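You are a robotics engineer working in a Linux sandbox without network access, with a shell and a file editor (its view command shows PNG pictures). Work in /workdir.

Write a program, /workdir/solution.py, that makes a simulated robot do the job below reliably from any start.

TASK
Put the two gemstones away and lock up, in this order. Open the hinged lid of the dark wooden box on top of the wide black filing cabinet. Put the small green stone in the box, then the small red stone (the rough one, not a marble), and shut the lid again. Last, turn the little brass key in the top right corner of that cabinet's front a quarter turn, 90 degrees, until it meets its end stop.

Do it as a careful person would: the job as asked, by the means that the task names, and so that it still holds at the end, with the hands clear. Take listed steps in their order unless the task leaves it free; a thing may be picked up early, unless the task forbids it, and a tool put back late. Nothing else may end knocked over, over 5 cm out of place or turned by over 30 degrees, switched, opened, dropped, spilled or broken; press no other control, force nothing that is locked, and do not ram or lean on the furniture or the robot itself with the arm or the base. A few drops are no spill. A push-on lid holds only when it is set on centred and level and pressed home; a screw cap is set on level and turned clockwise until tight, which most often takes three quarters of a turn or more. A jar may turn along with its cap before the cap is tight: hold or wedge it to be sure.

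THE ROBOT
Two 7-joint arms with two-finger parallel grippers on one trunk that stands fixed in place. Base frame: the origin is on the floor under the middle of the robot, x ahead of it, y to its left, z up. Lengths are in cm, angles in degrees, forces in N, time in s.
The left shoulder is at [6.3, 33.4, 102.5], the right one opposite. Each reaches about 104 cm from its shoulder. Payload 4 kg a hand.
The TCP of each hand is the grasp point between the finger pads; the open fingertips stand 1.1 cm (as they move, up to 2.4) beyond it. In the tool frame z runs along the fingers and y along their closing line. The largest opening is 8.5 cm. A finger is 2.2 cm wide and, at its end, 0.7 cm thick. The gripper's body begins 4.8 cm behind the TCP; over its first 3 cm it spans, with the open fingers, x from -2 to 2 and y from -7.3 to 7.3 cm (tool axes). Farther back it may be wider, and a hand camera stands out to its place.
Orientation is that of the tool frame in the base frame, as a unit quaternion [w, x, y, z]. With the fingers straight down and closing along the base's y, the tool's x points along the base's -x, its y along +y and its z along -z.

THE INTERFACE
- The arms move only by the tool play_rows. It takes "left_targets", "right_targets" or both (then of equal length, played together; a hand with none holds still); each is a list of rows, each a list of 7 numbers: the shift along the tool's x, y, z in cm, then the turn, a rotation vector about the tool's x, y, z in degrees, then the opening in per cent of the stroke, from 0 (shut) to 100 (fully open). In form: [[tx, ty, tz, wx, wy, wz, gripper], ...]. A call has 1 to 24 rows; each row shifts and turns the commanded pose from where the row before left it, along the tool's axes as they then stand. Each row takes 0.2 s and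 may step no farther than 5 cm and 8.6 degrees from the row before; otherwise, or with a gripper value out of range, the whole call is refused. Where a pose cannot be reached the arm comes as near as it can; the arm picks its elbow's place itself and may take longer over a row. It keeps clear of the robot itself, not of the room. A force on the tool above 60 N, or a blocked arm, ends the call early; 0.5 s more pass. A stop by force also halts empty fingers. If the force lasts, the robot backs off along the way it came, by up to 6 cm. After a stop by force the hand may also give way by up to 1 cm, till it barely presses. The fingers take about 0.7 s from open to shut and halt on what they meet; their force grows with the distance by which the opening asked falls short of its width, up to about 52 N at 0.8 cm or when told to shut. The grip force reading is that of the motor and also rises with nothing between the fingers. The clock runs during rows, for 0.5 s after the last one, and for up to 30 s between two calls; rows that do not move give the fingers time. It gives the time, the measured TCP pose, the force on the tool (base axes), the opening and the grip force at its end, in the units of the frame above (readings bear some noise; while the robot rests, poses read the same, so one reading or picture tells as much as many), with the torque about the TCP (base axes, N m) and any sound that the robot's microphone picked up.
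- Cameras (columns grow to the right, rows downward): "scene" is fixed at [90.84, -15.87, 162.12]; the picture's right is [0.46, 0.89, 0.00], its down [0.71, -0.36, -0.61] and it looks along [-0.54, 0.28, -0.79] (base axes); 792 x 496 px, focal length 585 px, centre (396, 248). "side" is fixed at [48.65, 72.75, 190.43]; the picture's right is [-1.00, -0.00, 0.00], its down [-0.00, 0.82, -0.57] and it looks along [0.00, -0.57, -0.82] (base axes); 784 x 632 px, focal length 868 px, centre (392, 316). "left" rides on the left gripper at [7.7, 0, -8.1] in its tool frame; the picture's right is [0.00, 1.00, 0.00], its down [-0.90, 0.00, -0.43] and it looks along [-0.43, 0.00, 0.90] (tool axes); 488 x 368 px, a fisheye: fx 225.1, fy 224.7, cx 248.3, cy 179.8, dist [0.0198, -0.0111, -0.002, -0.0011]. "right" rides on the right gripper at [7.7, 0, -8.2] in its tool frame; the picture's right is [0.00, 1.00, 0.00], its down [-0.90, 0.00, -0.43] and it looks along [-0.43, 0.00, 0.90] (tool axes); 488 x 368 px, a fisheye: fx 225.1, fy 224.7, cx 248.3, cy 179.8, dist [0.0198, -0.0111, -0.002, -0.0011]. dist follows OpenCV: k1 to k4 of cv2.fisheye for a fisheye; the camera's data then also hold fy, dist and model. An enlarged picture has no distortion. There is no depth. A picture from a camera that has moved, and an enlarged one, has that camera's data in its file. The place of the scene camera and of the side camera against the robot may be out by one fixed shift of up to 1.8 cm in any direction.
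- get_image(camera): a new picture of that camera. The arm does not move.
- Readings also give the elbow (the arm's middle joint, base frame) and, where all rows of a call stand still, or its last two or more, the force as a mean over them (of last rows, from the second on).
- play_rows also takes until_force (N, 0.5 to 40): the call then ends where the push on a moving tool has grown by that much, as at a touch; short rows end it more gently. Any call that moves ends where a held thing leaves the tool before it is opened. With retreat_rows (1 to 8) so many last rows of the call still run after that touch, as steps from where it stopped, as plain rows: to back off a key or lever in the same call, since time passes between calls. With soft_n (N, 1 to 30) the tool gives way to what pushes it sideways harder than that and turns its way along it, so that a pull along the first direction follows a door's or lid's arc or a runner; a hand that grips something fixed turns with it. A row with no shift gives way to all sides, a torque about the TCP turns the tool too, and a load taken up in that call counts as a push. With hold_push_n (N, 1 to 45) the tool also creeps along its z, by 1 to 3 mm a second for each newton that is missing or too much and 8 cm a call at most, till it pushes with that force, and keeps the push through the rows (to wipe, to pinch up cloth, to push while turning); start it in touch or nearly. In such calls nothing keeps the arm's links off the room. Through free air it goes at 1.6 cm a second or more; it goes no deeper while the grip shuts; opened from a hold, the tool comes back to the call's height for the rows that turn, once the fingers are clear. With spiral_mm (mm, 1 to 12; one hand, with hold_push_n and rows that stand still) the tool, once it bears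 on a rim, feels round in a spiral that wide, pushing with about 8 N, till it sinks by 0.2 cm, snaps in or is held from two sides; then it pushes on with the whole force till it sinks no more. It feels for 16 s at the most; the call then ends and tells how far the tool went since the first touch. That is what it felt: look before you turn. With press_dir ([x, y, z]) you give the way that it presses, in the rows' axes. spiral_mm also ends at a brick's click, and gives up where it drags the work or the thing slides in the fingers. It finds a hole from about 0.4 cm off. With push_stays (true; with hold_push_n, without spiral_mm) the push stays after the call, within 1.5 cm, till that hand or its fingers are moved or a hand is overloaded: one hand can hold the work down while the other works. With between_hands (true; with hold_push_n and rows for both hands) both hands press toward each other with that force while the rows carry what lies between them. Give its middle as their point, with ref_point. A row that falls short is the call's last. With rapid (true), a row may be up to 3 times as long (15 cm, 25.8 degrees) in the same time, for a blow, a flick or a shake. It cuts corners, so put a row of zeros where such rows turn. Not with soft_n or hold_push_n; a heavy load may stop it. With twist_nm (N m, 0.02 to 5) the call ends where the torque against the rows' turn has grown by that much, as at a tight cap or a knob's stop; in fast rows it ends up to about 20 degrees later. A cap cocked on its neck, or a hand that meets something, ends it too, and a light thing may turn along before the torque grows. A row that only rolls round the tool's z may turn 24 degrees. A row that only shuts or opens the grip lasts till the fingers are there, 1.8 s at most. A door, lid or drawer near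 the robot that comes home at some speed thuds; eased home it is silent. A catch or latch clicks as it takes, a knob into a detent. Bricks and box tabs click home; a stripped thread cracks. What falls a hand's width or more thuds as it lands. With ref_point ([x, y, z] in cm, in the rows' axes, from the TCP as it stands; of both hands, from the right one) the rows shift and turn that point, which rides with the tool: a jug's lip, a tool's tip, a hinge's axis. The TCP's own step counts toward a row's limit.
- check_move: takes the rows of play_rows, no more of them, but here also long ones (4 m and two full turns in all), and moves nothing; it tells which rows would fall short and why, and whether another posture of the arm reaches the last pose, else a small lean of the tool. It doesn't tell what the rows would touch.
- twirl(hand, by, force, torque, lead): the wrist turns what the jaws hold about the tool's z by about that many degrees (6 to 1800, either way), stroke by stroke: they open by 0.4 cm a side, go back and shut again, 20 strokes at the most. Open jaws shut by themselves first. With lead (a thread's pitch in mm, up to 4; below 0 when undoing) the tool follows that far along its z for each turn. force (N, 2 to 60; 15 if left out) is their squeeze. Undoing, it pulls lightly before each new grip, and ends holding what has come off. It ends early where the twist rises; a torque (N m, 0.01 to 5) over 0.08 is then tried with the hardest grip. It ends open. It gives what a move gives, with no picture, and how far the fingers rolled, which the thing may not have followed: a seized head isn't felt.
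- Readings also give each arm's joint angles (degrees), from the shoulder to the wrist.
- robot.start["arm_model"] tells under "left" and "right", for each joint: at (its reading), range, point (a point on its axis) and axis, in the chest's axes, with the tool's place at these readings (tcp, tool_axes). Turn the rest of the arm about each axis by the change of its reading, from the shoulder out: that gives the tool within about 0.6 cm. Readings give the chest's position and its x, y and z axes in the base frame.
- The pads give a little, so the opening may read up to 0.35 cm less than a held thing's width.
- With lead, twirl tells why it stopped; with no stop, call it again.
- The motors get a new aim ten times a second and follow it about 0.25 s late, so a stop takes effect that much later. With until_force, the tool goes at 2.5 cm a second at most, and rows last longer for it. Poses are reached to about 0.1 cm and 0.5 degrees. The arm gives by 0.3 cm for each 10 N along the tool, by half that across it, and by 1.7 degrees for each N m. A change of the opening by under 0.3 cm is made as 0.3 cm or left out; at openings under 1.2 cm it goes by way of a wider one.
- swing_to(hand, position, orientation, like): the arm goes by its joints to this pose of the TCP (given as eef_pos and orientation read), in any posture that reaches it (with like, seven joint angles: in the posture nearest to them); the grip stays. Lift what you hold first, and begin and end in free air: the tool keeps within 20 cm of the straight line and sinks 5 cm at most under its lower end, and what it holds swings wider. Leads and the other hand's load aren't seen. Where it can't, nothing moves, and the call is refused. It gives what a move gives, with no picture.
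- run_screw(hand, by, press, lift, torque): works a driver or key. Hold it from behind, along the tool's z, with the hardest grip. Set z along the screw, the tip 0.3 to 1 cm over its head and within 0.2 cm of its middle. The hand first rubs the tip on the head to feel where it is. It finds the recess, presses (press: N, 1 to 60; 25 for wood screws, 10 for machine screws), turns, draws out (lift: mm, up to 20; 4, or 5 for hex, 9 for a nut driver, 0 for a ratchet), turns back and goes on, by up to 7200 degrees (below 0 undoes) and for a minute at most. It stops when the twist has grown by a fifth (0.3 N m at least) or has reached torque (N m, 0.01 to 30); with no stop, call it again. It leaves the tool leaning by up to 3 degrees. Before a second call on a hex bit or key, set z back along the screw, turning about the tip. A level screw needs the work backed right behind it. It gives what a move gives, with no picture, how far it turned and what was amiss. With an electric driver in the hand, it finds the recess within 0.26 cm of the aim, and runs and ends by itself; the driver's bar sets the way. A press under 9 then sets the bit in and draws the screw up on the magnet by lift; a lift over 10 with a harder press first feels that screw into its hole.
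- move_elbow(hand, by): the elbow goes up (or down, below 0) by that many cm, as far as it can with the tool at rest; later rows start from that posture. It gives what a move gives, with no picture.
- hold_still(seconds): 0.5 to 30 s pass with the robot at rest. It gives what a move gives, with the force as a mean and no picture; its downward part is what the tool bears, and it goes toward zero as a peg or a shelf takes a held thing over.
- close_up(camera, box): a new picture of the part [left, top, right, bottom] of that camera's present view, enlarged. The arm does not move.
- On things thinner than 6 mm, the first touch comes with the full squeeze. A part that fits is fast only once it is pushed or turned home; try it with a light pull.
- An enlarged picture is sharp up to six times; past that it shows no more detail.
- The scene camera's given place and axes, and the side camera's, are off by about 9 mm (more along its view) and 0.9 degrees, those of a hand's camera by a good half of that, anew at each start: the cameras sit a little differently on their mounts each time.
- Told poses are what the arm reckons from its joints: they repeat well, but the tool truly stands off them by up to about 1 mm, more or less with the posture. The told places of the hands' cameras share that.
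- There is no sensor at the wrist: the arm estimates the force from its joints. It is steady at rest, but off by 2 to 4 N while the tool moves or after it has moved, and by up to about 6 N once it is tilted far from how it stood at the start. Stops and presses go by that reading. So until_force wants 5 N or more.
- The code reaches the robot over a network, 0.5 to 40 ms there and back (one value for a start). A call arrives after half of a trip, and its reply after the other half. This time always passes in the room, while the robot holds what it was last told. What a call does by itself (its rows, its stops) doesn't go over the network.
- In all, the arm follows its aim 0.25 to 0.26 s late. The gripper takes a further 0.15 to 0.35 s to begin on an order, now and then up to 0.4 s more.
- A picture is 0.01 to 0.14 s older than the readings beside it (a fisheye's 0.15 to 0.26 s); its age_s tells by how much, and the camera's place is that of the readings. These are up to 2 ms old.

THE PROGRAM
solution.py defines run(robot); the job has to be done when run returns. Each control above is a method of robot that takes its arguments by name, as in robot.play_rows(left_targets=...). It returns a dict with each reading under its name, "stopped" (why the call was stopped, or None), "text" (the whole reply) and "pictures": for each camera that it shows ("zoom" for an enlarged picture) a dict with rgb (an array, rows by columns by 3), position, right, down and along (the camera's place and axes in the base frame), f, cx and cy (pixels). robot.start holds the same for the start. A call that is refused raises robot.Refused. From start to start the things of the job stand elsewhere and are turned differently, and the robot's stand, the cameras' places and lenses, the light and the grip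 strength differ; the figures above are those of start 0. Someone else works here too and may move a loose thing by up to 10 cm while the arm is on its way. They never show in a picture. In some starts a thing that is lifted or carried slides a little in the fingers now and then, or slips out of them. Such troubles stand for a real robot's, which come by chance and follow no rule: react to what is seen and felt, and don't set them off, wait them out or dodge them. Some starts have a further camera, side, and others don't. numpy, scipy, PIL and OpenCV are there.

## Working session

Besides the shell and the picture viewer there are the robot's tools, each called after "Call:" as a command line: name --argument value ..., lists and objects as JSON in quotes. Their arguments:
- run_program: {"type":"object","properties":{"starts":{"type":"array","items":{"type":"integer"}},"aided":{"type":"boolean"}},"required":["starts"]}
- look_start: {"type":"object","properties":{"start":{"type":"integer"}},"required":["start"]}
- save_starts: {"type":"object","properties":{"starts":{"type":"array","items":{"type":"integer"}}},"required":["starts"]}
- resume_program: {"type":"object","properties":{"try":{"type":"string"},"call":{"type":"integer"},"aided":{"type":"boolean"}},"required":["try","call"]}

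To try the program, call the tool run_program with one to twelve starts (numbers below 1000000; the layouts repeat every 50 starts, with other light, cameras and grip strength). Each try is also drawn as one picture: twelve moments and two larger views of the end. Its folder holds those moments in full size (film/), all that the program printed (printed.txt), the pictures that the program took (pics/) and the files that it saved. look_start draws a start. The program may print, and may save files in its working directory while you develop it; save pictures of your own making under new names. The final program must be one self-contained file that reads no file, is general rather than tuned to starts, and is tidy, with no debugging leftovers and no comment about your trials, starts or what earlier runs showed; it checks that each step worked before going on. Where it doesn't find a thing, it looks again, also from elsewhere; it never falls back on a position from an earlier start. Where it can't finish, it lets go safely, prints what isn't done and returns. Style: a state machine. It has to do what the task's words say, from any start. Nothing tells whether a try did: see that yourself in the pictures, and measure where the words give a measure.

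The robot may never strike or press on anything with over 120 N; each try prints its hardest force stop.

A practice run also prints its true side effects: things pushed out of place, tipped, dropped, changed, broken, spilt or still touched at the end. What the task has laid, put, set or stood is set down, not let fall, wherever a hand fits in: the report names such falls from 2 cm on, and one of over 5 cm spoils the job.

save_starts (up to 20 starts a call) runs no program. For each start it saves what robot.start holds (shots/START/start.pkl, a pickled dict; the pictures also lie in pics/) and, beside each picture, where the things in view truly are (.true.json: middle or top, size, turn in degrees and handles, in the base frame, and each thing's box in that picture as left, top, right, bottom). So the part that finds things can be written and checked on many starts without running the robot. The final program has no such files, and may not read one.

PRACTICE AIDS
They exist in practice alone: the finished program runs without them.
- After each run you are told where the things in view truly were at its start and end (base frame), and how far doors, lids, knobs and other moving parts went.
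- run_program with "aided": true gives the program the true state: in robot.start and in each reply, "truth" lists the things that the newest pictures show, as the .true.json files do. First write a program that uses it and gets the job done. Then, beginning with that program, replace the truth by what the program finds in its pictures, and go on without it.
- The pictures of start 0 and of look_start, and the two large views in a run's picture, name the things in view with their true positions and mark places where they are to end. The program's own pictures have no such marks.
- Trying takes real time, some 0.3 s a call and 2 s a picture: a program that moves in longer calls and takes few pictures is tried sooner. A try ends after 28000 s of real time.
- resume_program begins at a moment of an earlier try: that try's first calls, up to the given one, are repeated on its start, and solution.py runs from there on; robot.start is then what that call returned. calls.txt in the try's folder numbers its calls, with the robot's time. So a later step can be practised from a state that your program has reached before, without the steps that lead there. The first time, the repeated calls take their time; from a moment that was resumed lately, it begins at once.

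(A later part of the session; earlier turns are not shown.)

```bash
cd /workdir; sed -n 360,395p src/10_geometry.py; sed -n 1,135p src/20_planning.py
```

```text
                wish[:, :3] += pull / 100 * np.cross(axes[:, :3], places[:, 3:4] - places[:, :3])[..., 2]
            error = error - np.einsum("nj,njk->nk", wish, rates)
            amounts = np.linalg.solve(np.swapaxes(rates, 1, 2) @ rates + 0.3 * np.eye(6), error[..., None])
            step = np.degrees(wish + (rates @ amounts)[..., 0])
            step *= np.minimum(1, 25 / (np.abs(step).max(1, keepdims=True) + 1e-9))
            joints = np.clip(joints + step, self.limits[:, 0] + 2, self.limits[:, 1] - 2)

    def track(self, paths, joints):
        """The postures along each path, from postures at the paths' beginnings, and the worst miss."""
        postures, worst = [], np.zeros(len(paths))
        for k in range(paths.shape[1]):
            joints, miss = self.inverse(paths[:, k], joints, 5)
            postures.append(joints)
            worst = np.maximum(worst, miss)
        return np.stack(postures, 1), worst

    def margin(self, joints):
        return np.minimum(joints - self.limits[:, 0], self.limits[:, 1] - joints).min(-1)

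    def stretch(self, poses):
        """How far the wrist would be beyond its reach."""
        return np.linalg.norm(apply(poses, -WRIST_BACK * Z) - self.shoulder, axis=-1) - WRIST_REACH

    def link_balls(self, joints):
        """The wrist, the forearm and the outer half of the upper arm as balls."""
        places = self.forward(joints)[1]
        forearm = np.linspace(places[..., 5, :], places[..., 3, :], 8, axis=-2)
        upper = np.linspace(places[..., 3, :], places[..., 2, :], 5, axis=-2)[..., 1:, :]
        return np.concatenate([forearm, upper], -2), np.array([6.0] + [4.8] * 5 + [5.5, 7.0, 5.5, 5, 5, 5])


def read_pose(reply, side):
    pose = shift(reply[side + "_eef_pos"])
    pose[:3, :3] = Rotation.from_quat(np.roll(reply[side + "_orientation"], -1)).as_matrix()
    return pose


# ---------------------------------------------------------------- planning

@dataclass
class Plan:
    poses: np.ndarray       # the path, from the stand-off on
    joints: np.ndarray      # the posture at its beginning
    cost: float
    gap: float = 0.0        # the opening on the way in
    detail: object = None


def shortage(value, wanted):
    """0 where a value is as large as wanted, and 1 where there is nothing of it."""
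    return np.maximum(1 - value / wanted, 0)


def cheapest(plans):
    return min((plan for plan in plans if plan), key=lambda plan: plan.cost, default=None)


def pick_path(arm, paths, costs, solids, tries=240):
    """Of many tool paths, the cheapest that the arm can follow in one posture; its index is the detail."""
    chain = arm.chain
    costs = np.where(chain.stretch(paths).max(1) < 0, costs + arm.whim(len(costs)), np.inf)
    order = [i for i in np.argsort(costs)[:tries] if np.isfinite(costs[i])]
    best = None
    for begin in range(0, len(order), 30):
        if best and best.cost < costs[order[begin]] + 0.5:
            break
        seeds = arm.seeds()
        index = np.repeat(order[begin:begin + 30], len(seeds))
        joints, miss = chain.inverse(paths[index, 0], np.tile(seeds, (len(index) // len(seeds), 1)), 24, pull=0.5)
        index, joints = index[miss < 0.1], joints[miss < 0.1]
        if not len(index):
            continue
        postures, miss = chain.track(paths[index], joints)
        margin = chain.margin(postures).min(1)
        jump = np.abs(np.diff(postures, axis=1)).max((1, 2), initial=0)
        bend = np.abs(postures[..., 5]).min(1)
        room = clearance(*chain.link_balls(postures), solids + chain.trunk).min(1)
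        total = (costs[index] + 3 * shortage(margin, 25) ** 2 + 2 * shortage(bend, 25) + 4 * shortage(room, 4) ** 2
                 + (postures[:, 0, 5] < 0) + np.abs(joints - arm.joints).sum(1) / 350)
        total[(miss > 0.1) | (margin < 8) | (jump > 40) | (room < 0.7)] = np.inf
        i = total.argmin()
        if np.isfinite(total[i]) and (not best or total[i] < best.cost):
            best = Plan(paths[index[i]], joints[i], total[i], detail=index[i])
    return best


def stand_off(pose, distances, way=None):
    """Poses that lead up to a pose: along the tool, or along a given way."""
    way = -pose[..., :3, 2] if way is None else way
    return shift(np.asarray(distances, float)[:, None] * way[..., None, :]) @ pose[..., None, :, :]


@dataclass
class Pinch:
    """A hold on the tab by its two ends, on which the hand pivots while the lid swings.

    The pitch is the hand's angle about the hinge, from the lid's normal towards the tab; the lean
    tips the hand along the hinge; bite is how far the pads reach past the pivot, across and along them.
    """
    roll: float
    lean: float
    pitches: tuple
    pivot: tuple
    bite: tuple
    outward = 0.0

    def gap(self):
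        return 2 * TAB_HALF[1] * np.cos(np.radians(self.lean)) + 0.6 * abs(np.sin(np.radians(self.lean)))

    def openings(self):
        """On the way to the tab, and while it is held."""
        return self.gap() + 1.2, self.gap() - 0.2

    def in_lid(self, part):
        """The tool's pose in the lid's frame at this part of the swing."""
        pitch = self.pitches[0] + part * (self.pitches[1] - self.pitches[0])
        depth = fingertip(self.gap()) - self.bite[1] - TAB_HALF[1] * abs(np.sin(np.radians(self.lean)))
        across = (PAD_HALF_WIDTH - self.bite[0]) * np.cos(np.radians(self.roll))
        return (shift(self.pivot) @ spin(Y, pitch) @ spin(X, self.lean) @ hand_down(self.roll, 0)
                @ shift([across, 0, -depth]))


@dataclass
class Fork:
    """The tab lies loosely between the pads, one above it and one below; yaw is about the lid's normal."""
    roll: float
    yaw: float
    outward = 1.0

    def gap(self):
        return 1.3

    def openings(self):
        return 1.7, self.gap()

    def in_lid(self, part):
        side = np.sign(self.yaw)
        corner = [2 * LID_HALF[0] + 0.22, 0.9 * side * np.cos(np.radians(2 * self.yaw)), TAB_MIDDLE[2]]
        return (shift(corner + 0 * part[:, None]) @ spin(Z, self.yaw) @ along(Y, -side * PAD_HALF_WIDTH)
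                @ spin(Y, -90.0) @ spin(Z, self.roll) @ along(Z, -fingertip(self.gap())))


def swing_path(hold, box, target, count):
    """By two stand-offs to the tab, round the hinge to the target angle, and off the tab again."""
    parts = np.linspace(0, 1, count)
    lids = box.lid_frame(box.angle + parts * (target - box.angle))
    swing = lids @ hold.in_lid(parts)
    ways = unit(hold.outward * lids[:, :3, 0] - swing[:, :3, 2])
    near, away = stand_off(swing[0], [3.5], ways[0]), stand_off(swing[-1], [4.5], ways[-1])
    return np.concatenate([stand_off(near[0], [7], unit(ways[0] + Z)), near, swing, away])


def eased_swing(hold, box, target):
    """The swing in fine steps that slow down at its end. While the lid stands up, a pinch bears down
    on the hinge a little, so that the loose box is not lifted."""
    parts = np.sin(np.linspace(0.0, 1.0, 25)[1:] * np.pi / 2) * 0.6 + np.linspace(0.0, 1.0, 25)[1:] * 0.4
    angles = box.angle + parts * (target - box.angle)
    bearing = (1 - hold.outward) * 0.1 * np.clip((angles - 30) / 40, 0, 1)
    return box.lid_frame(angles) @ along(X, -bearing) @ hold.in_lid(parts)


@functools.lru_cache(maxsize=None)
def firmest_pinches(lean):
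    """For each pair of pitches, the pinch with the deepest bite that keeps the pads off the lid between them."""
    pitches = np.array([-42, -38, -34, -29, -22, -12, 0, 12, 24, 40, 56, 72, 88, 102, 114, 124, 133, 141, 148.0])
    pivots = ((14.95, 0.0, 0.4), (15.07, 0.0, 0.53), (15.07, 0.0, 0.27))
    holds = list(itertools.product(pivots, itertools.product(*[(0.14, 0.22, 0.3, 0.4, 0.55, 0.8)] * 2)))
    x, y, z = grid(np.linspace(-1, 1, 15), (-1, 1), np.linspace(-1, 1, 25))
    rim = np.stack([x, y, z], -1)[(abs(x) == 1) | (z == 1)]
    lid, free, firmness = Block(shift(LID_MIDDLE), LID_HALF), [], []
    for pivot, bite in holds:
```

```bash
cd /workdir; cat src/30_views.py src/40_finding.py
```

```text
# ---------------------------------------------------------------- pictures

class View:
    """A picture with its camera; mount is the correction of the camera's pose, in its own axes."""

    def __init__(self, picture, mount=np.eye(4), tool=None, gap=STROKE, cast=None):
        self.told = shift(picture["position"])
        self.told[:3, :3] = np.transpose([picture["right"], picture["down"], picture["along"]])
        self.pose, self.tool, self.gap = self.told @ mount, tool, gap
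        self.focal = np.array([picture["f"], picture.get("fy", picture["f"])])
        self.centre = np.array([picture["cx"], picture["cy"]]) - 0.5
        self.lens = picture["dist"] if picture.get("model") == "fisheye" else None
        self.rgb = picture["rgb"].astype(np.float32)
        self.cast = self.own_cast() if cast is None else cast

    @property
    def eye(self):
        return place_of(self.pose)

    def project(self, points, pose=None):
        pose = self.pose if pose is None else pose
        local = (points - place_of(pose)) @ pose[:3, :3]
        flat, depth = local[..., :2], local[..., 2:]
        if self.lens is None:
            return self.centre + self.focal * flat / np.maximum(depth, 0.01)
        radius = np.linalg.norm(flat, axis=-1, keepdims=True) + 1e-9
        angle = np.arctan2(radius, depth)
        return self.centre + self.focal * flat / radius * angle * np.polyval([*self.lens[::-1], 1], angle ** 2)

    def at(self, image, points):
        return sample(image, self.project(points))

    def scale(self, points):
        """Pixels to the cm at these points."""
        return self.focal[0] / np.linalg.norm(points - self.eye, axis=-1)

    def open(self):
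        """1 where the picture shows the room, 0 on the hand itself and outside the lens's circle."""
        mask = np.ones(self.rgb.shape[:2], np.float32)
        if self.lens is not None:
            rows, columns = np.indices(mask.shape)
            mask[np.hypot(columns - self.centre[0], rows - self.centre[1]) > self.focal[0]] = 0
        if self.tool is not None:
            centres, radii = hand_balls(round(self.gap, 1))
            ahead = (centres[:, 2] > -9.6) & (np.abs(centres[:, 0]) < 3)
            centres, radii = apply(self.tool, centres[ahead]), radii[ahead]
            for pixel, radius in zip(self.project(centres), self.scale(centres) * (1.15 * radii + 0.2)):
                cv2.circle(mask, tuple(int(c) for c in pixel.clip(-9999, 9999)), int(radius), 0, -1)
        return mask

    def own_cast(self):
        """The colour cast, as logarithms, taking the dark parts of the picture to be grey."""
        shown = blur(self.rgb, 1.0)[self.open > 0]
        dark = shown[shown.sum(1) <= np.percentile(shown.sum(1), 35)] + 4
        return np.median(np.log(dark / dark.mean(1, keepdims=True)), 0)

    def tones(self):
        """Brightness, redness and yellowness, on a logarithmic scale."""
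        rgb = blur(self.rgb, 0.6 if self.lens is not None else 0.9)
        red, green, blue = np.moveaxis(np.log(rgb + 4) - self.cast, -1, 0)
        return np.dstack([0.5 * np.log(rgb.mean(-1) + 8), red - green, 0.6 * (green - blue)]).astype(np.float32)

    def soft_tones(self):
        return blur(self.tones, 1.3 if self.lens is not None else 3.0)

    def sees(self, points, blocks=()):
        seen = self.at(self.open, points) > 0.99
        for block in blocks:
            seen &= ~block.hides(points, self.eye)
        return seen


def sample(image, pixels):
    """The image at these pixels, interpolated; 0 outside of it."""
    flat = pixels.reshape(-1, 2).astype(np.float32)
    rows = np.pad(flat, ((0, -len(flat) % 1024), (0, 0))).reshape(-1, 1024, 2)
    values = cv2.remap(image, rows, None, cv2.INTER_LINEAR).reshape((-1,) + image.shape[2:])
    return values[:len(flat)].reshape(pixels.shape[:-1] + image.shape[2:])


def blur(image, pixels):
    return cv2.GaussianBlur(image, (0, 0), pixels)


def plane(frame, xs, ys, z=0.0):
    """A raster of points in a frame's xy plane; rows go along x."""
    x, y = np.meshgrid(xs, ys, indexing="ij")
    return apply(frame, np.stack([x, y, np.full(x.shape, z)], -1).reshape(-1, 3)).reshape(x.shape + (3,))


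def cross_cuts(pixels, offsets):
    """For edges given by their two ends' pixels: the unit normals, and rows of pixels across them."""
    first, last = pixels[..., 0, :], pixels[..., 1, :]
    normal = unit((last - first)[..., ::-1] * [1, -1] + 1e-9)
    spots = np.linspace(first, last, 7, axis=-2)
    return normal, spots[..., None, :, :] + np.asarray(offsets)[:, None, None] * normal[..., None, None, :]


def edge_steps(image, pixels, width):
    """By how much the image changes across each edge."""
    sides = sample(image, cross_cuts(pixels, (-width, width))[1]).mean(-2)
    return np.linalg.norm(sides[..., 1, :] - sides[..., 0, :], axis=-1)


def snap_edges(image, pixels, reach):
    """For each edge, the strongest step in the image within reach: its normal, its line's level, its strength."""
    offsets = np.arange(-np.ceil(2 * reach) - 4, np.ceil(2 * reach) + 5) / 2
    normal, cuts = cross_cuts(pixels, offsets)
    profiles = sample(image, cuts).mean(-2)
    steps = np.linalg.norm(profiles[:, 4:] - profiles[:, :-4], axis=-1)
    peaks = (steps[:, 1:-1] >= steps[:, :-2]) & (steps[:, 1:-1] >= steps[:, 2:])
    best = (peaks * steps[:, 1:-1] * np.exp(-0.5 * (offsets[3:-3] / reach) ** 2)).argmax(1)
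    rows = np.arange(len(best))
    before, peak, after = (steps[rows, best + k] for k in range(3))
    offset = offsets[3:-3][best] + np.clip(0.25 * (after - before) / (2 * peak - before - after + 1e-9), -0.3, 0.3)
    return normal, (normal * pixels.mean(1)).sum(-1) + offset, peak * peaks[rows, best]


def fit_edges(outlines, guess, spread, reaches, begin=None, contrast=0.12):
    """Fits a model's edges to those in the pictures; returns its values and the share of edges that agree.

    outlines(values) lists, for each picture, its image and a function from values to the edges' end pixels.
    """
    guess = np.array(guess, float)
    values = guess if begin is None else begin
    for reach in reaches:
        marks = [(pixels, *snap_edges(image, pixels(values), reach)) for image, pixels in outlines(values)
                 if len(pixels(values))]
        if not marks:
            return values, 0.0
        weights = np.tanh(np.concatenate([mark[3] for mark in marks]) / contrast) ** 2

        def misses(trial):
            return np.concatenate([(normal * pixels(trial).mean(1)).sum(-1) - level for pixels, normal, level, _ in marks])

        def residuals(trial):
            miss = misses(trial)
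            return np.concatenate([weights * miss / 0.6 / np.hypot(1, miss / (0.35 * reach + 0.2)) ** 0.85,
                                   (trial - guess) / spread])

        values = least_squares(residuals, values, x_scale=spread, max_nfev=25).x
    return values, float(np.mean(weights * (np.abs(misses(values)) < 1.0)))


def pieces(ends, count):
    """Cuts edges, given by their ends, into shorter ones."""
    ends = np.asarray(ends, float)
    cuts = np.linspace(ends[:, 0], ends[:, 1], count + 1, axis=1)
    return np.stack([cuts[:, :-1], cuts[:, 1:]], 2).reshape(-1, 2, 3)


def mount_pose(values):
    values = np.asarray(values)
    return shift(values[..., :3]) @ spin(values[..., 3:], np.ones(values.shape[:-1]))


def pad_outline(gap):
    """The edges of the finger pads that the hand's camera sees against the room."""
    y, tip, edges = gap / 2, fingertip(gap), []
    for side in (1, -1):
        inner, outer = side * y, side * (y + PAD_THICKNESS)
        edges += [[(1.03, inner + 0.12 * side, tip - 0.2), (1.03, outer - 0.12 * side, tip - 0.2)]]
        if gap > 4:
            edges += list(pieces([[(-0.6, inner, tip), (0.6, inner, tip)]], 2))
            edges += list(pieces([[(-1.1, inner, tip - 0.6), (-1.1, inner, tip - 3.2)]], 3))
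        else:
            edges += [[(1.1, outer - 0.07 * side, tip - 0.45), (1.1, outer - 0.07 * side, tip - 0.9)]]
    return np.array(edges)


def calibrate(shut, spread):
    """How a hand's camera truly sits, from pictures at one pose with the fingers shut and spread."""
    change = np.abs(np.log(blur(shut.rgb, 0.7) + 25) - np.log(blur(spread.rgb, 0.7) + 25))
    edges = apply(shut.tool, np.concatenate([pad_outline(shut.gap), pad_outline(spread.gap)]))
    local = apply(np.linalg.inv(shut.told), edges.reshape(-1, 3))
    play = np.array([0.35, 0.35, 0.35, 0.35, 0.35, 0.35])

    def pixels(values):
        moved = apply(np.linalg.inv(mount_pose(values)), local)
        return shut.project(moved, np.eye(4)).reshape(moved.shape[:-2] + (-1, 2, 2))

    coarse = blur(np.minimum(change, 0.5), 2.5)

    def rate(values):
        return -edge_steps(coarse, pixels(values), 4.0).mean(-1)

    across, down, depth = grid(np.arange(-1.2, 1.21, 0.06), np.arange(-1.2, 1.21, 0.06), np.arange(-0.9, 0.91, 0.3))
    trials = np.pad(np.stack([across, down, depth], -1), ((0, 0), (0, 3)))
    rough = refine(rate, trials[rate(trials).argmin()], [0.04, 0.04, 0.15, 0, 0, 0.6], rounds=5, count=120)[0][0]
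    image = blur(np.abs(shut.rgb - spread.rgb), 0.7) / 120
    found, agreeing = fit_edges(lambda _: [(image, pixels)], np.zeros(6), play, (5, 2.5, 1.5), begin=rough)
    return mount_pose(found) if agreeing > 0.45 else None

# ---------------------------------------------------------------- finding the things

BRIGHT, RED, YELLOW = range(3)


def standing(values, height=CABINET_HEIGHT):
    """Upright frames from rows of x, y and heading."""
    values = np.asarray(values, float)
    return shift(values[..., :3] * [1, 1, 0] + height * Z) @ spin(Z, values[..., 2])


def heading_of(frame):
    return np.degrees(np.arctan2(frame[1, 0], frame[0, 0]))


def ramp(values, low, high):
    return np.clip((values - low) / (high - low), 0, 1)


def peaks(scores, count, apart):
    """The highest local maxima of a map, as (row, column)."""
    scores = scores.astype(np.float32)
    found = np.argwhere((scores >= cv2.dilate(scores, np.ones((apart, apart)))) & (scores > 0))
    return [tuple(spot) for spot in found[np.argsort(-scores[tuple(found.T)])[:count]]]


def carry(frames, edges):
    """Edges, given by their ends, carried by one frame or by many."""
    return apply(frames, edges.reshape(-1, 3)).reshape(frames.shape[:-2] + edges.shape)


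def in_sight(view, edges, blocks=()):
    return view.sees(np.linspace(edges[:, 0], edges[:, 1], 3), blocks).all(0)


def over_top(cabinet, height, step, rim=0.0):
    """A raster over the free part of the cabinet's top."""
    return plane(cabinet, np.arange(-rim, CABINET_DEPTH - TRAY_DEPTH + 1, step),
                 np.arange(-rim, CABINET_WIDTH + 0.5, step), height)


def find_cabinet(views):
    """The dark top's front right corner, from its two free edges."""
    edges = pieces([[(0, 1, 0), (0, 43, 0)], [(1, 0, 0), (43, 0, 0)]], 8)
    middles, outward = edges.mean(1), -np.repeat([X, Y], 8, axis=0)
    x, y = grid(np.arange(30, 90, 0.7), np.arange(-60, 15, 0.7))
    corners, score = np.stack([x, y, np.full(len(x), CABINET_HEIGHT)], -1)[:, None], 0
    for view in views:
        inner, outer = (view.at(view.soft_tones[..., BRIGHT], corners + middles + k * outward) for k in (-1.5, 1.5))
        dark = np.percentile(view.tones[..., BRIGHT][view.open > 0], 12)
        evidence = np.tanh((outer - inner) / 0.1) - 2 * ramp(inner - dark, 0.15, 0.4)
        score = score + (evidence * view.sees(corners + middles)).reshape(len(x), 2, 8).mean(-1)
    best = (score.sum(1) + score.min(1)).argmax()

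    def outlines(values):
        shown = [(view, edges[in_sight(view, carry(standing(values), edges))]) for view in views]
        return [(view.tones, lambda trial, view=view, some=some: view.project(carry(standing(trial), some)))
                for view, some in shown]

    values, agreeing = fit_edges(outlines, [x[best], y[best], 0], [1.5, 1.5, 1.5], (7, 4, 2), contrast=0.2)
    return standing(values) if agreeing > 0.15 else None


def box_from(values):
    return Box(standing(values), values[..., 3])


def box_values(box):
    return np.array([*box.frame[:2, 3], heading_of(box.frame), box.angle])


def box_evidence(views, values):
    """How much the pictures look like a box with each of these places, headings and lid angles."""
    boxes = box_from(values)
    lids = boxes.lid_frame() @ shift(LID_MIDDLE)
    square = np.array([[-1, -1, 1], [1, -1, 1], [1, 1, 1], [-1, 1, 1], [-1, -1, 1.0]])
    square = pieces(np.stack([square[:-1], square[1:]], 1), 2)
    edges = np.concatenate([carry(lids, square * LID_HALF), carry(lids, square[:6] * LID_HALF * [1, 1, -1]),
                            carry(boxes.frame, square[:6] * [BOX_HALF, BOX_HALF, BOX_HEIGHT])], 1)
    wood = apply(lids, plane(np.eye(4), *[np.linspace(-5.5, 5.5, 4)] * 2).reshape(-1, 3))
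    tabs = apply(boxes.lid_frame(), TAB_MIDDLE + 0.15 * X)
    total = 0
    for view in views:
        steps = edge_steps(view.soft_tones, view.project(edges), 2.5 if view.lens is not None else 7)
        total = (total + 2 * (np.tanh(steps / 0.15) * view.sees(edges.mean(-2))).mean(-1)
                 + (np.tanh((view.at(view.soft_tones[..., RED], wood) - 0.03) / 0.08) * view.sees(wood)).mean(-1)
                 + 0.7 * ramp(view.at(view.soft_tones[..., YELLOW], tabs), 0.04, 0.2) * view.sees(tabs))
    return total / len(views)


def fit_box(views, box, play=(0.5, 0.5, 2.0), swing=3.0):
    """Refines a box by the edges of its body, lid and tab; also gives the share of them that agree."""
    def blocks_of(values):
        trial = box_from(values)
        return trial.body(), trial.lid(), trial.tab()

    def outlines(values):
        blocks, found = blocks_of(values), []
        solid = [block.grown(-0.04) for block in blocks]
        for view in views:
            parts = [pieces(block.edges(view.eye, outline_only=count == 1), count)
                     for block, count in zip(blocks, (4, 7, 1))]
            parts = [edges[in_sight(view, carry(block.frame, edges), solid)] for block, edges in zip(blocks, parts)]
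            parts[2] = np.tile(parts[2], (3, 1, 1))
            found.append((view.tones, lambda trial, view=view, parts=parts: view.project(
                np.concatenate([carry(block.frame, edges) for block, edges in zip(blocks_of(trial), parts)]))))
        return found

    pixels = max(view.scale(place_of(box.tab().frame)) for view in views)
    reaches = np.geomspace(max(3, pixels * play[0]), 1.5, 4)
    values, agreeing = fit_edges(outlines, box_values(box), [*play, swing if box.angle else 1e-3], reaches)
    return Box(standing(values), max(values[3], 0.0) if box.angle else 0.0), agreeing


def likely_boxes(views, scene, angle):
    """A few places and headings at which the lid would cover a patch of dark wood."""
    spots = over_top(scene.cabinet, 0, 1.5).reshape(-1, 3)
    spots = spots[clearance(spots[:, None] + Z, BOX_HALF - 1, scene.clutter.get("goblet", [])) > 0]
    index, headings = grid(np.arange(len(spots)), np.arange(0, 360, 12.0))
    trials = np.column_stack([spots[index, :2], headings, np.full(len(index), angle)])
    across, sideways = grid(*[(-9, -5.5, 0, 5.5, 9)] * 2)
    beyond = np.maximum(abs(across), abs(sideways)) > 7
    points = apply(box_from(trials).lid_frame() @ shift(LID_MIDDLE), np.stack([across, sideways, 0 * across], -1))
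    wood = sum(ramp(view.at(view.soft_tones[..., RED] * view.open, points), 0, 0.14) for view in views)
    scores, found = wood[:, ~beyond].mean(1) - 0.6 * wood[:, beyond].mean(1), []
    for _ in range(12):
        found.append(trials[scores.argmax()])
        scores[(np.abs((trials - found[-1] + 180) % 360 - 180) < [5, 5, 40, 1]).all(1)] = -9
    return found


def find_box(views, scene, angles):
    """The box, with its lid near one of these angles."""
    def rate(values):
        return -box_evidence(views, values)

    def improved(guesses, spread, rounds, count):
        found = [refine(rate, guess, [spread, spread, 5 * spread, 8 * spread * (guess[3] > 0)], rounds, count)
                 for guess in guesses]
        return [values[0] for values, costs in sorted(found, key=lambda pair: pair[1][0])]

    guesses = improved([guess for angle in angles for guess in likely_boxes(views, scene, angle)], 1.0, 2, 60)
    best = improved(guesses[:4], 0.5, 5, 60)[0]
    if best[3] == 0:
        best = improved([best + [0, 0, turn, 0] for turn in (0, 90, 180, 270)], 0.1, 1, 20)[0]
    box, agreeing = fit_box(views, box_from(best))
    return box if agreeing > 0.2 else None


def find_goblet(views, scene):
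    """The goblet, by the circle of its rim."""
    _, height, radius = GOBLET_PROFILE[-1]
    circle = apply(spin(Z, np.arange(0, 361, 15.0)), radius * X)
    edges = np.stack([circle[:-1], circle[1:]], 1)
    middles, score = over_top(scene.cabinet, height, 0.7).reshape(-1, 3), 0
    for view in views:
        inner, outer = (view.at(view.soft_tones, middles[:, None] + k * circle) for k in (0.88, 1.17))
        score = score + (np.tanh((inner - outer).sum(-1) / 0.15) * view.sees(middles[:, None] + circle)).mean(-1)
    if score.max() < 0.8:
        return []

    def outlines(values):
        shown = [(view, edges[in_sight(view, edges + values)]) for view in views]
        return [(view.tones, lambda trial, view=view, some=some: view.project(some + trial)) for view, some in shown]

    foot = fit_edges(outlines, middles[score.argmax()], [0.6, 0.6, 0.01], (4, 2, 1.5))[0] - height * Z
    return [Column(foot + low * Z, high - low, radius + 0.1) for low, high, radius in GOBLET_PROFILE]


def find_dish(views, scene):
    """The yellow dish that holds the marbles."""
    points = over_top(scene.cabinet, DISH_HEIGHT - 0.5, 0.3)
    yellow = np.mean([ramp(view.at(view.tones[..., YELLOW] - 0.4 * np.abs(view.tones[..., RED]), points), 0.05, 0.15)
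                      * view.sees(points) for view in views], 0)
    score = cv2.filter2D(yellow, -1, cv2.getStructuringElement(cv2.MORPH_ELLIPSE, (23, 23)) / 400.0)
    spots = peaks(score - 0.22, 1, 9)
    return [Column(points[spot] - Z * (DISH_HEIGHT - 0.5), DISH_HEIGHT, DISH_RADIUS) for spot in spots]


def spot_stone(views, stone, points, hidden, step):
    """The place in a raster that most looks like the stone in any one view, if there is one."""
    shares = [ramp(view.at(view.tones[..., RED], points), *stone.tint) * ~hidden(view) for view in views]
    scores = np.sort([blur(share.astype(np.float32), 0.9 / step) for share in shares], 0)
    spots = peaks((scores[-1] > 0.35) * scores[-3:].sum(0), 1, 3)
    return points[spots[0]] if spots else None


def find_stone(views, scene, stone):
    """The middle of a stone that lies on the cabinet's top, outside the dish and the box."""
    points = over_top(scene.cabinet, 1.3, 0.25)
    in_dish = clearance(points[..., None, :], 0.2, scene.clutter.get("dish", [])) < 0
    blocks = [scene.box.body().grown(0.3), scene.box.lid().grown(0.3)]
    found = spot_stone(views, stone, points, lambda view: in_dish | ~view.sees(points, blocks), 0.25)
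    return None if found is None else found + Z * (STONE_HEIGHT / 2 - 1.3)


def find_stowed(views, box, stone):
    """The middle of a stone that lies in the open box."""
    inner = np.arange(-6.2, 6.21, 0.2)
    points, screens = plane(box.frame, inner, inner, BOX_FLOOR + 1.3), box.walls() + [box.lid()]
    found = spot_stone(views, stone, points, lambda view: ~view.sees(points, screens), 0.2)
    return None if found is None else found + Z * (STONE_HEIGHT / 2 - 1.3)


def measure_stone(view, scene, stone):
    """A stone's middle and heading from close by, if it lies about where it was last seen."""
    span = np.arange(-5, 5, 0.08)
    points = plane(shift(stone.middle), span, span, 0.25)
    screens = [scene.box.body(), scene.box.lid()]
    share = ramp(view.at(view.tones[..., RED], points), *stone.tint) * view.sees(points, screens)
    share[clearance(points[..., None, :], -0.5, scene.clutter.get("dish", [])) < 0] = 0
    mask = (blur(share.astype(np.float32), 2.5) > 0.3).astype(np.uint8)
    outlines = cv2.findContours(mask, cv2.RETR_EXTERNAL, cv2.CHAIN_APPROX_NONE)[0]
    if not outlines:
        return None
    moments = cv2.moments(cv2.convexHull(max(outlines, key=cv2.contourArea)))
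    if not 0.25 < moments["m00"] * 0.08 ** 2 / (stone.length * stone.width) < 1.6:
        return None
    middle = points[int(round(moments["m01"] / moments["m00"])), int(round(moments["m10"] / moments["m00"]))]
    heading = np.degrees(np.arctan2(2 * moments["mu11"], moments["mu02"] - moments["mu20"])) / 2
    return middle - 0.25 * Z, heading


def spot_key(views, cabinet):
    """The brass that stands out of the top right corner of the cabinet's front."""
    x, y, z = grid([-BOW_OUT], np.arange(0.5, 12, 0.25), np.arange(-8, -0.5, 0.25))
    points = apply(cabinet, np.stack([x, y, z], -1))
    seen = np.array([view.sees(points) for view in views])
    brass = np.array([ramp(view.at(view.soft_tones[..., YELLOW], points), 0.06, 0.3) for view in views])
    scores = (brass * seen).sum(0) / np.maximum(seen.sum(0), 2)
    return points[scores > 0.8 * scores.max()].mean(0) if scores.max() > 0.25 else None


def fit_key(views, cabinet, middle, angle, play):
    """The middle of the key's bow and its angle, with the share of its edges that agree."""
    def bow(values):
        return Block(standing([*values[:2], heading_of(cabinet)], values[2]) @ spin(X, values[3]), BOW_HALF)

    def outlines(values):
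        block = bow(values)
        shown = [(view, pieces(block.edges(view.eye, outline_only=True), 3)) for view in views]
        shown = [(view, edges[in_sight(view, carry(block.frame, edges))]) for view, edges in shown]
        return [(view.tones * np.float32([0.3, 0.5, 1.5]),
                 lambda trial, view=view, edges=edges: view.project(carry(bow(trial).frame, edges))) for view, edges in shown]

    pixels = max(view.scale(middle) for view in views)
    reaches = np.geomspace(max(3, pixels * play[0]), 2, 5)
    values, agreeing = fit_edges(outlines, [*middle, angle], [play[0]] * 3 + [play[1]], reaches)
    return values[:3], values[3], agreeing
```

```bash
cd /workdir; cat src/50_arm.py src/60_job.py
```

```text
# ---------------------------------------------------------------- the arms

class Arm:
    """One arm with its gripper and its camera."""
    SEEDS = np.array([[15, 30, swivel, 70, 0, bend, roll] for swivel, bend, roll in
                      [(0, 55, -120), (0, 55, 0), (0, 55, 120), (0, -45, -120), (0, -45, 0), (0, -45, 120),
                       (45, 55, -60), (-45, 55, 60)]], float)

    def __init__(self, robot, side):
        self.robot, self.side, self.chain = robot, side, Chain(robot.start, side)
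        self.read(robot.start)
        self.asked, self.mount, self.sight = STROKE, np.eye(4), None
        self.doubt, self.rng = 0.0, np.random.default_rng(4)
        rest = shift([34, np.sign(self.chain.shoulder[1]) * 33, 112]) @ hand_down(0.0, 37)
        self.ready = self.chain.inverse(rest[None], np.array([[20, -20, 0, 120, 0, 45, -30.0]]), 50, pull=0.5)[0][0]

    def at_rest(self):
        """The room that this arm takes up while it waits."""
        hand = apply(self.chain.forward(self.ready)[0], hand_balls(STROKE)[0])
        return [Cloud(self.chain.link_balls(self.ready)[0], 7.0), Cloud(hand, 4.0)]

    def seeds(self):
        return np.vstack([self.SEEDS, self.joints])

    def whim(self, count):
        """Noise on the costs of plans, so that a step that failed is tried in another way."""
        return self.doubt * self.rng.random(count)

    def read(self, reply):
        self.pose, self.joints = read_pose(reply, self.side), np.array(reply[self.side + "_joint angles"])
        self.gap, self.squeeze = reply[self.side + "_finger_gap"], reply[self.side + "_gripper_force"]
        return reply.get("stopped")

    def rows(self, poses, step, turn):
        rows, pose = [], self.pose
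        for goal in poses:
            twist, way = turn_between(pose, goal), place_of(goal) - place_of(pose)
            count = int(np.ceil(max(np.linalg.norm(way) / step, np.linalg.norm(twist) / turn, 0.1)))
            for _ in range(count):
                rows.append([*map(float, [*way / count @ pose[:3, :3], *twist / count]), 100 * self.asked / STROKE])
                pose = shift(way / count) @ pose @ spin(twist / count, 1.0)
        return rows

    def move(self, poses, step=3.0, turn=6.0, **stops):
        """Takes the tool straight through the poses; tells why it was stopped, if it was."""
        rows = self.rows(poses, step, turn)
        for begin in range(0, len(rows), 24):
            stopped = self.read(self.robot.play_rows(**{self.side + "_targets": rows[begin:begin + 24]}, **stops))
            if stopped:
                return stopped
        return None

    def reach(self, poses, **options):
        """As move, where nothing should be in the way."""
        stopped = self.move(poses, **options)
        if stopped or np.linalg.norm(place_of(self.pose) - place_of(poses[-1])) > 0.8:
            raise Trouble(f"the {self.side} hand did not get there ({stopped})")

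    def check(self, poses):
        rows = self.rows(poses, 400, 360)
        if "every row is in reach" not in self.robot.check_move(**{self.side + "_targets": rows})["text"]:
            raise Trouble(f"the {self.side} arm cannot follow the path")

    def grip(self, gap):
        gap = float(np.clip(gap, 0, STROKE))
        if abs(gap - self.asked) > 0.05:
            self.asked = gap
            self.read(self.robot.play_rows(**{self.side + "_targets": [[0] * 6 + [100 * gap / STROKE]]}))

    def swing(self, joints, splits=2):
        """Goes by the joints to a posture nearby."""
        pose, begin = self.chain.forward(joints)[0], self.joints
        try:
            reply = self.robot.swing_to(hand=self.side, position=place_of(pose).tolist(), like=joints.tolist(),
                                        orientation=np.roll(Rotation.from_matrix(pose[:3, :3]).as_quat(), 1).tolist())
        except self.robot.Refused:
            if not splits:
                return self.reach([pose])
            self.swing((begin + joints) / 2, splits - 1)
            return self.swing(joints, splits - 1)
        if self.read(reply):
            raise Trouble(f"the {self.side} arm was stopped on its way ({reply['stopped']})")

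    def travel(self, joints, scene, load=None):
        """Goes round everything in the scene to a posture; load is the stone in the fingers."""
        centres, radii = hand_balls(round(max(self.gap, self.asked), 1))
        if load:
            centres, radii = np.vstack([centres, 1.7 * Z]), np.append(radii, load.length / 2)
        floor = block_between(scene.cabinet, (0, 0, -1), (CABINET_DEPTH, CABINET_WIDTH, 0)) if load else None
        for via in plan_transit(self, joints, (centres, radii), scene.solids() + self.chain.trunk, floor):
            hops = int(np.ceil(np.max(np.abs(via - self.joints) / [40, 40, 40, 40, 60, 60, 190]) - 0.01))
            for posture in np.linspace(self.joints, via, hops + 1)[1:]:
                self.swing(posture)

    def settle(self):
        self.read(self.robot.hold_still(seconds=0.5))

    def picture(self, box=None):
        """A view through the hand's camera; with box, that part of it enlarged."""
        if box is None:
            picture = self.robot.get_image(camera=self.side)["pictures"][self.side]
        else:
            picture = self.robot.close_up(camera=self.side, box=box)["pictures"]["zoom"]
        return View(picture, self.mount, self.pose, self.gap, self.sight.cast if self.sight else None)

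    def look(self):
        self.settle()
        return self.picture()

    def look_at(self, point, radius):
        self.settle()
        return self.picture_of(point, radius)

    def picture_of(self, point, radius):
        """An enlarged view of the room round a point."""
        point = apply(self.sight.tool @ np.linalg.inv(self.pose), point)
        size = np.array(self.sight.rgb.shape[1::-1])
        half = np.clip(radius * self.sight.scale(point), 35, 125)
        middle = np.clip(self.sight.project(point), half + 25, size - half - 25)
        return self.picture([int(edge) for edge in (*middle - half, *middle + half)])

    def calibrate(self):
        """Finds how the camera truly sits on the hand, from where it sees the fingers."""
        views = []
        for gap in (0, STROKE):
            self.grip(gap)
            self.settle()
            views.append(self.picture([138, 150, 358, 340]))
        mount = calibrate(*views)
        if mount is None:
            raise Trouble(f"the {self.side} camera does not see the fingers clearly")
        self.mount = mount
        self.sight = self.picture()

# ---------------------------------------------------------------- the job

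class Job:
    """The state machine. Each state is a method that returns the next one, or None at the end."""
    TRIES, STEPS = 5, 70
    OPENINGS = ((97, 0), (90, 1.5), (82, 3), (74, 4.5), (66, 6))

    def __init__(self, robot):
        self.robot = robot
        self.right, self.left = self.arms = Arm(robot, "right"), Arm(robot, "left")
        self.right.chain.trunk += self.left.at_rest()
        self.left.chain.trunk += self.right.at_rest()
        self.arm = self.right                       # the arm at work; the other one waits
        self.scene = Scene(stones=[Stone("green", 3.5, 2.7, (-0.15, -0.35)), Stone("red", 4.0, 3.1, (0.27, 0.4))])
        self.load = self.held = None                # the stone in the fingers, and its frame in the tool's
        self.way_out = []                           # poses that lead the hand back into the open
        self.lid_swings, self.key_turned = 0, False
        self.failures = Counter()

    def run(self):
        state = self.prepare
        for _ in range(self.STEPS):
            try:
                state = state()
            except (Trouble, self.robot.Refused) as trouble:
                print(f"{state.__name__}: {trouble}")
                state = self.after_trouble(state)
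            if state is None:
                break
        self.finish()

    def after_trouble(self, state):
        step = state.__name__, len(self.loose_stones())
        self.failures[step] += 1
        for arm in self.arms:
            arm.doubt = 0.8 * (self.failures[step] - 1)
        return self.recover if self.failures[step] < self.TRIES else None

    def loose_stones(self):
        return [stone for stone in self.scene.stones if not stone.stowed]

    # -- moves and looks that the states share

    def best_plan(self, planner, good):
        """The arm for a task, with its plan: the one at work if it is good enough, else the better one."""
        offers = []
        for arm in [self.arm] if self.load else self.arms:
            plan = planner(arm)
            if plan:
                offers.append((plan.cost + (arm is self.left), arm, plan))
                if plan.cost < good:
                    break
        return min(offers, key=lambda offer: offer[0])[1:] if offers else (None, None)

    def go(self, arm, plan):
        """Brings an arm to the beginning of its plan."""
        if not plan:
            raise Trouble("neither arm can get there")
        if arm is not self.arm:
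            self.arm.travel(self.arm.ready, self.scene)
            self.arm = arm
        arm.travel(plan.joints, self.scene, self.load)
        if not self.load:
            arm.grip(plan.gap or STROKE)

    def withdraw(self):
        if self.way_out:
            poses, self.way_out = self.way_out, []
            self.arm.move(poses)

    def view_of(self, points, distance, towards=Z, apart=()):
        """Takes a camera to where it sees the points well."""
        points, eyes = points.reshape(-1, 3), [view.eye for view in apart]

        def planner(arm):
            return plan_look(arm, self.scene, points, distance, towards, eyes)

        plan = planner(self.arm)
        self.go(*((self.arm, plan) if plan and plan.cost < 9 else self.best_plan(planner, 9)))

    def overview(self, earlier, height=5.0):
        """A new view of the cabinet's top, above all of what the earlier ones did not show."""
        points = over_top(self.scene.cabinet, height, 4.0).reshape(-1, 3)
        if self.scene.box:
            points = points[self.scene.box.body().distance(points) > 1]
        unseen = ~np.any([view.sees(points, self.scene.screens()) for view in earlier] + [np.zeros(len(points))], 0)
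        self.view_of(points[unseen] if unseen.sum() > 3 else points, 45, apart=earlier)
        return self.arm.look()

    def refit_box(self, views):
        """Measures the box anew from close by; it has to be about where it was."""
        box, agreeing = fit_box(views, self.scene.box)
        if agreeing < 0.25 or box_evidence(views[-1:], box_values(box)[None])[0] < 0.5:
            raise Trouble("the box is not where it was")
        self.scene.box = box

    # -- states

    def prepare(self):
        """Both arms take up their waiting places and check their cameras; they look for the cabinet."""
        views = []
        for arm in self.arms:
            arm.travel(arm.ready, self.scene)
            if arm.sight is None:
                arm.calibrate()
            views += [arm.sight, View(self.robot.start["pictures"][arm.side], arm.mount,
                                      read_pose(self.robot.start, arm.side), cast=arm.sight.cast)]
        self.scene.cabinet = find_cabinet(views)
        if self.scene.cabinet is None:
            raise Trouble("the cabinet is not in sight")
        return self.survey

    def survey(self):
        """Looks the whole top over, from new places till the box is found."""
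        scene, views = self.scene, []
        angles = {0.0, round(scene.box.angle) if scene.box else 0.0} | ({60.0, 90.0} if self.lid_swings else set())
        for count in range(1, 6):
            views.append(self.overview(views))
            if count == 1:
                continue
            if scene.box is None:
                cabinet = find_cabinet(views + [arm.sight for arm in self.arms])
                scene.cabinet = scene.cabinet if cabinet is None else cabinet
            scene.clutter = {"goblet": find_goblet(views, scene), "dish": find_dish(views, scene)}
            box = find_box(views, scene, angles)
            if box:
                scene.box = box
                for stone in self.loose_stones():
                    stone.middle = None if stone is self.load else find_stone(views, scene, stone)
                return self.inspect if box.angle else self.decide
        raise Trouble("the box is not in sight")

    def inspect(self):
        """Looks at the box from above: how its lid stands, and what is in it."""
        scene, box = self.scene, self.scene.box
        floor = plane(box.frame, *[np.linspace(-5, 5, 4)] * 2, BOX_FLOOR + 1.5).reshape(-1, 3)
        outline = np.concatenate([box.lid().grown(0.5).corners(), box.body().grown(0.5).corners()[::2]])
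        self.view_of(np.concatenate([floor, outline]) if box.angle else outline, 34)
        views = [self.arm.look()]
        views.append(self.arm.picture_of(apply(box.frame, 10 * Z), 14))
        self.refit_box(views)
        for stone in scene.stones if scene.box.angle else ():
            found = None if stone is self.load else find_stowed(views, scene.box, stone)
            if found is not None:
                stone.middle, stone.stowed = found, True
        return self.decide

    def decide(self):
        angle = self.scene.box.angle
        if self.loose_stones():
            if self.load:
                return self.stow_stone
            return self.open_lid if angle < 62 or (angle < 86 and self.lid_swings < 2) else self.fetch_stone
        if angle > 0:
            return self.shut_lid
        return None if self.key_turned else self.turn_key

    def open_lid(self):
        angle = self.scene.box.angle
        targets = [target for target in self.OPENINGS if target[0] > angle + 6]
        arm, plan = self.best_plan(lambda arm: plan_lid(arm, self.scene, targets), 5)
        if not plan and angle >= 62:
            self.lid_swings += 1
            return self.decide
        self.swing_lid(arm, plan)
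        return self.inspect

    def shut_lid(self):
        targets = [(0, 0)] + [(angle, 6) for angle in (60, 72) if angle < self.scene.box.angle - 12]
        self.swing_lid(*self.best_plan(lambda arm: plan_lid(arm, self.scene, targets), 5))
        return self.inspect

    def swing_lid(self, arm, plan):
        """Takes the lid by its tab to the plan's angle."""
        self.go(arm, plan)
        (hold, target), views = plan.detail, []
        for stage in (1, 2):
            views.append(arm.look_at(place_of(self.scene.box.tab().frame), 16 - 4 * stage))
            self.refit_box(views)
            path = swing_path(hold, self.scene.box, target, 22)
            if stage == 1:
                self.way_out = [arm.pose]
                arm.reach(path[1:2])
        arm.check(path[1::2])
        self.way_out.insert(0, path[1])
        arm.reach(path[1:3], step=0.5, until_force=12)
        arm.grip(hold.openings()[1])
        if isinstance(hold, Pinch) and arm.squeeze < 6:
            raise Trouble("the fingers missed the tab")
        self.lid_swings += 1
        stopped = arm.move(eased_swing(hold, self.scene.box, target))
        self.way_out = [shift(place_of(path[-1]) - place_of(path[-2])) @ arm.pose]
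        if stopped:
            self.way_out = [arm.pose @ along(Z, -5)]
            raise Trouble(f"the lid did not follow ({stopped})")
        arm.grip(hold.openings()[0])
        self.scene.box = replace(self.scene.box, angle=float(target))
        self.withdraw()

    def fetch_stone(self):
        scene, stone, views = self.scene, self.loose_stones()[0], []
        while stone.middle is None:
            if len(views) == 5:
                raise Trouble(f"the {stone.name} stone is not in sight")
            views.append(self.overview(views, height=1.0))
            stone.middle = find_stone(views, scene, stone)

        def planner(arm):
            plan = plan_pick(arm, scene, stone)
            if not plan:
                return None
            stow = plan_stow(arm, scene, stone, np.linalg.inv(plan.poses[-1]) @ stone.frame(), stone.width)
            return replace(plan, cost=plan.cost + (min(stow.cost, 12) if stow else 12))

        arm, plan = self.best_plan(planner, 6)
        for _ in range(4):
            self.go(arm, plan)
            measured = measure_stone(arm.look_at(stone.middle, 7), scene, stone)
            if measured is None:
                stone.middle = None
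                return self.fetch_stone
            stone.middle, stone.heading = measured
            plan = plan_pick(arm, scene, stone, near=arm.pose)
            if plan and np.linalg.norm(turn_between(arm.pose, plan.poses[0])) < 25 \
                    and np.linalg.norm(place_of(plan.poses[0] - arm.pose)) < 4:
                break
        else:
            raise Trouble(f"no steady way to the {stone.name} stone")
        arm.grip(plan.gap)
        self.way_out = list(plan.poses[2::-1])
        arm.reach(plan.poses[:3])
        arm.reach(plan.poses[3:], step=0.5, until_force=10)
        arm.grip(0)
        if arm.gap > 1.2:
            self.load, self.held = stone, np.linalg.inv(arm.pose) @ stone.frame()
        stone.middle = None
        self.withdraw()
        self.check_load()
        return self.stow_stone

    def check_load(self):
        if self.arm.gap < 1.2 or not self.load:
            self.load = None
            raise Trouble("the stone is not in the fingers")

    def stow_stone(self):
        scene, stone, arm = self.scene, self.load, self.arm
        plan = plan_stow(arm, scene, stone, self.held, arm.gap)
        if not plan or plan.detail > 1.8:
            other = self.left if arm is self.right else self.right
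            better = plan_stow(other, scene, stone, self.held, arm.gap)
            if better and (not plan or better.detail < plan.detail - 0.5) and better.detail < 1.8:
                return self.hand_over
        self.go(arm, plan)
        self.check_load()
        before = scene.box
        self.refit_box([arm.look()])
        poses = scene.box.frame @ np.linalg.inv(before.frame) @ plan.poses
        self.way_out = list(poses[-3::-1])
        arm.reach(poses[:3])
        self.check_load()
        arm.move([*poses[3:], along(Z, -0.4 * (plan.detail < 0.3)) @ poses[-1]], step=0.5, until_force=7)
        self.check_load()
        self.let_go()
        return self.inspect

    def let_go(self):
        self.arm.grip(self.arm.gap + 0.9)
        self.load = None
        self.withdraw()

    def hand_over(self):
        """Lays the stone down where both arms reach it."""
        self.lay_down()
        return self.fetch_stone

    def lay_down(self):
        scene, stone, arm = self.scene, self.load, self.arm
        plan = plan_lay(arm, scene, stone, self.held, self.arms)
        self.go(arm, plan)
        self.way_out = list(plan.poses[-2::-1])
        arm.move([*plan.poses, along(Z, -0.6) @ plan.poses[-1]], step=0.5, until_force=7)
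        self.check_load()
        stone.middle = apply(arm.pose, place_of(self.held)) * [1, 1, 0] + (scene.top() + STONE_HEIGHT / 2) * Z
        self.let_go()

    def turn_key(self):
        scene, views = self.scene, []
        corner = plane(scene.cabinet, (-3.5, -0.5), (1, 4, 8), -2.5)
        for towards in (-X + 0.6 * Z, -0.5 * X - Y + 0.6 * Z):
            self.view_of(corner, 24, towards)
            views.append(self.arm.look_at(corner.mean((0, 1)), 7))
        middle = spot_key(views, scene.cabinet)
        if middle is None:
            raise Trouble("the key is not in sight")
        middle, angle, _ = max((fit_key(views, scene.cabinet, middle, angle, (0.6, 12)) for angle in (0, 30, 60, 90)),
                               key=lambda fit: fit[2])
        if angle > 84:
            self.key_turned = True
            return self.decide

        def key_frame():
            return standing([*middle[:2], heading_of(scene.cabinet)], middle[2])

        arm, plan = self.best_plan(lambda arm: plan_key(arm, scene, key_frame(), angle), 9)
        self.go(arm, plan)
        views.append(arm.look_at(middle, 5))
        middle, angle, _ = fit_key(views, scene.cabinet, middle, angle, (0.3, 5))
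        hold = key_poses(key_frame(), *plan.detail, np.array([angle]))[0]
        self.way_out = list(stand_off(hold, [7]))
        arm.reach(stand_off(hold, [3]))
        arm.reach([hold], step=0.5, until_force=12)
        arm.grip(0.5)
        arm.move(key_poses(key_frame(), *plan.detail, np.linspace(angle, 80, 22)))
        for goal in np.arange(82, 104, 2.0):
            arm.move(key_poses(key_frame(), *plan.detail, np.array([goal])))
        self.way_out = [arm.pose @ along(Z, -7)]
        arm.grip(2.5)
        self.withdraw()
        return self.turn_key

    def recover(self):
        """Frees the hand after trouble, and looks at everything again."""
        arm = self.arm
        arm.settle()
        if self.load and arm.gap < 1.2:
            self.load = None
        if not self.load and self.way_out:
            arm.grip(max(arm.gap + 1.0, arm.asked))
        self.withdraw()
        return self.prepare if self.scene.cabinet is None else self.survey

    def finish(self):
        """Leaves the hands empty and clear, and tells what is not done."""
        for step in (self.recover, lambda: self.load and self.lay_down(), lambda: self.arm.travel(self.arm.ready, self.scene)):
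            try:
                step()
            except (Trouble, self.robot.Refused) as trouble:
                print(f"finish: {trouble}")
        undone = [f"the {stone.name} stone is not in the box" for stone in self.loose_stones()]
        undone += ["the lid is not shut"] * bool(self.scene.box and self.scene.box.angle)
        undone += ["the key is not turned"] * (not self.key_turned)
        print("Not done: " + "; ".join(undone) if undone else "Done.")


def run(robot):
    Job(robot).run()
```

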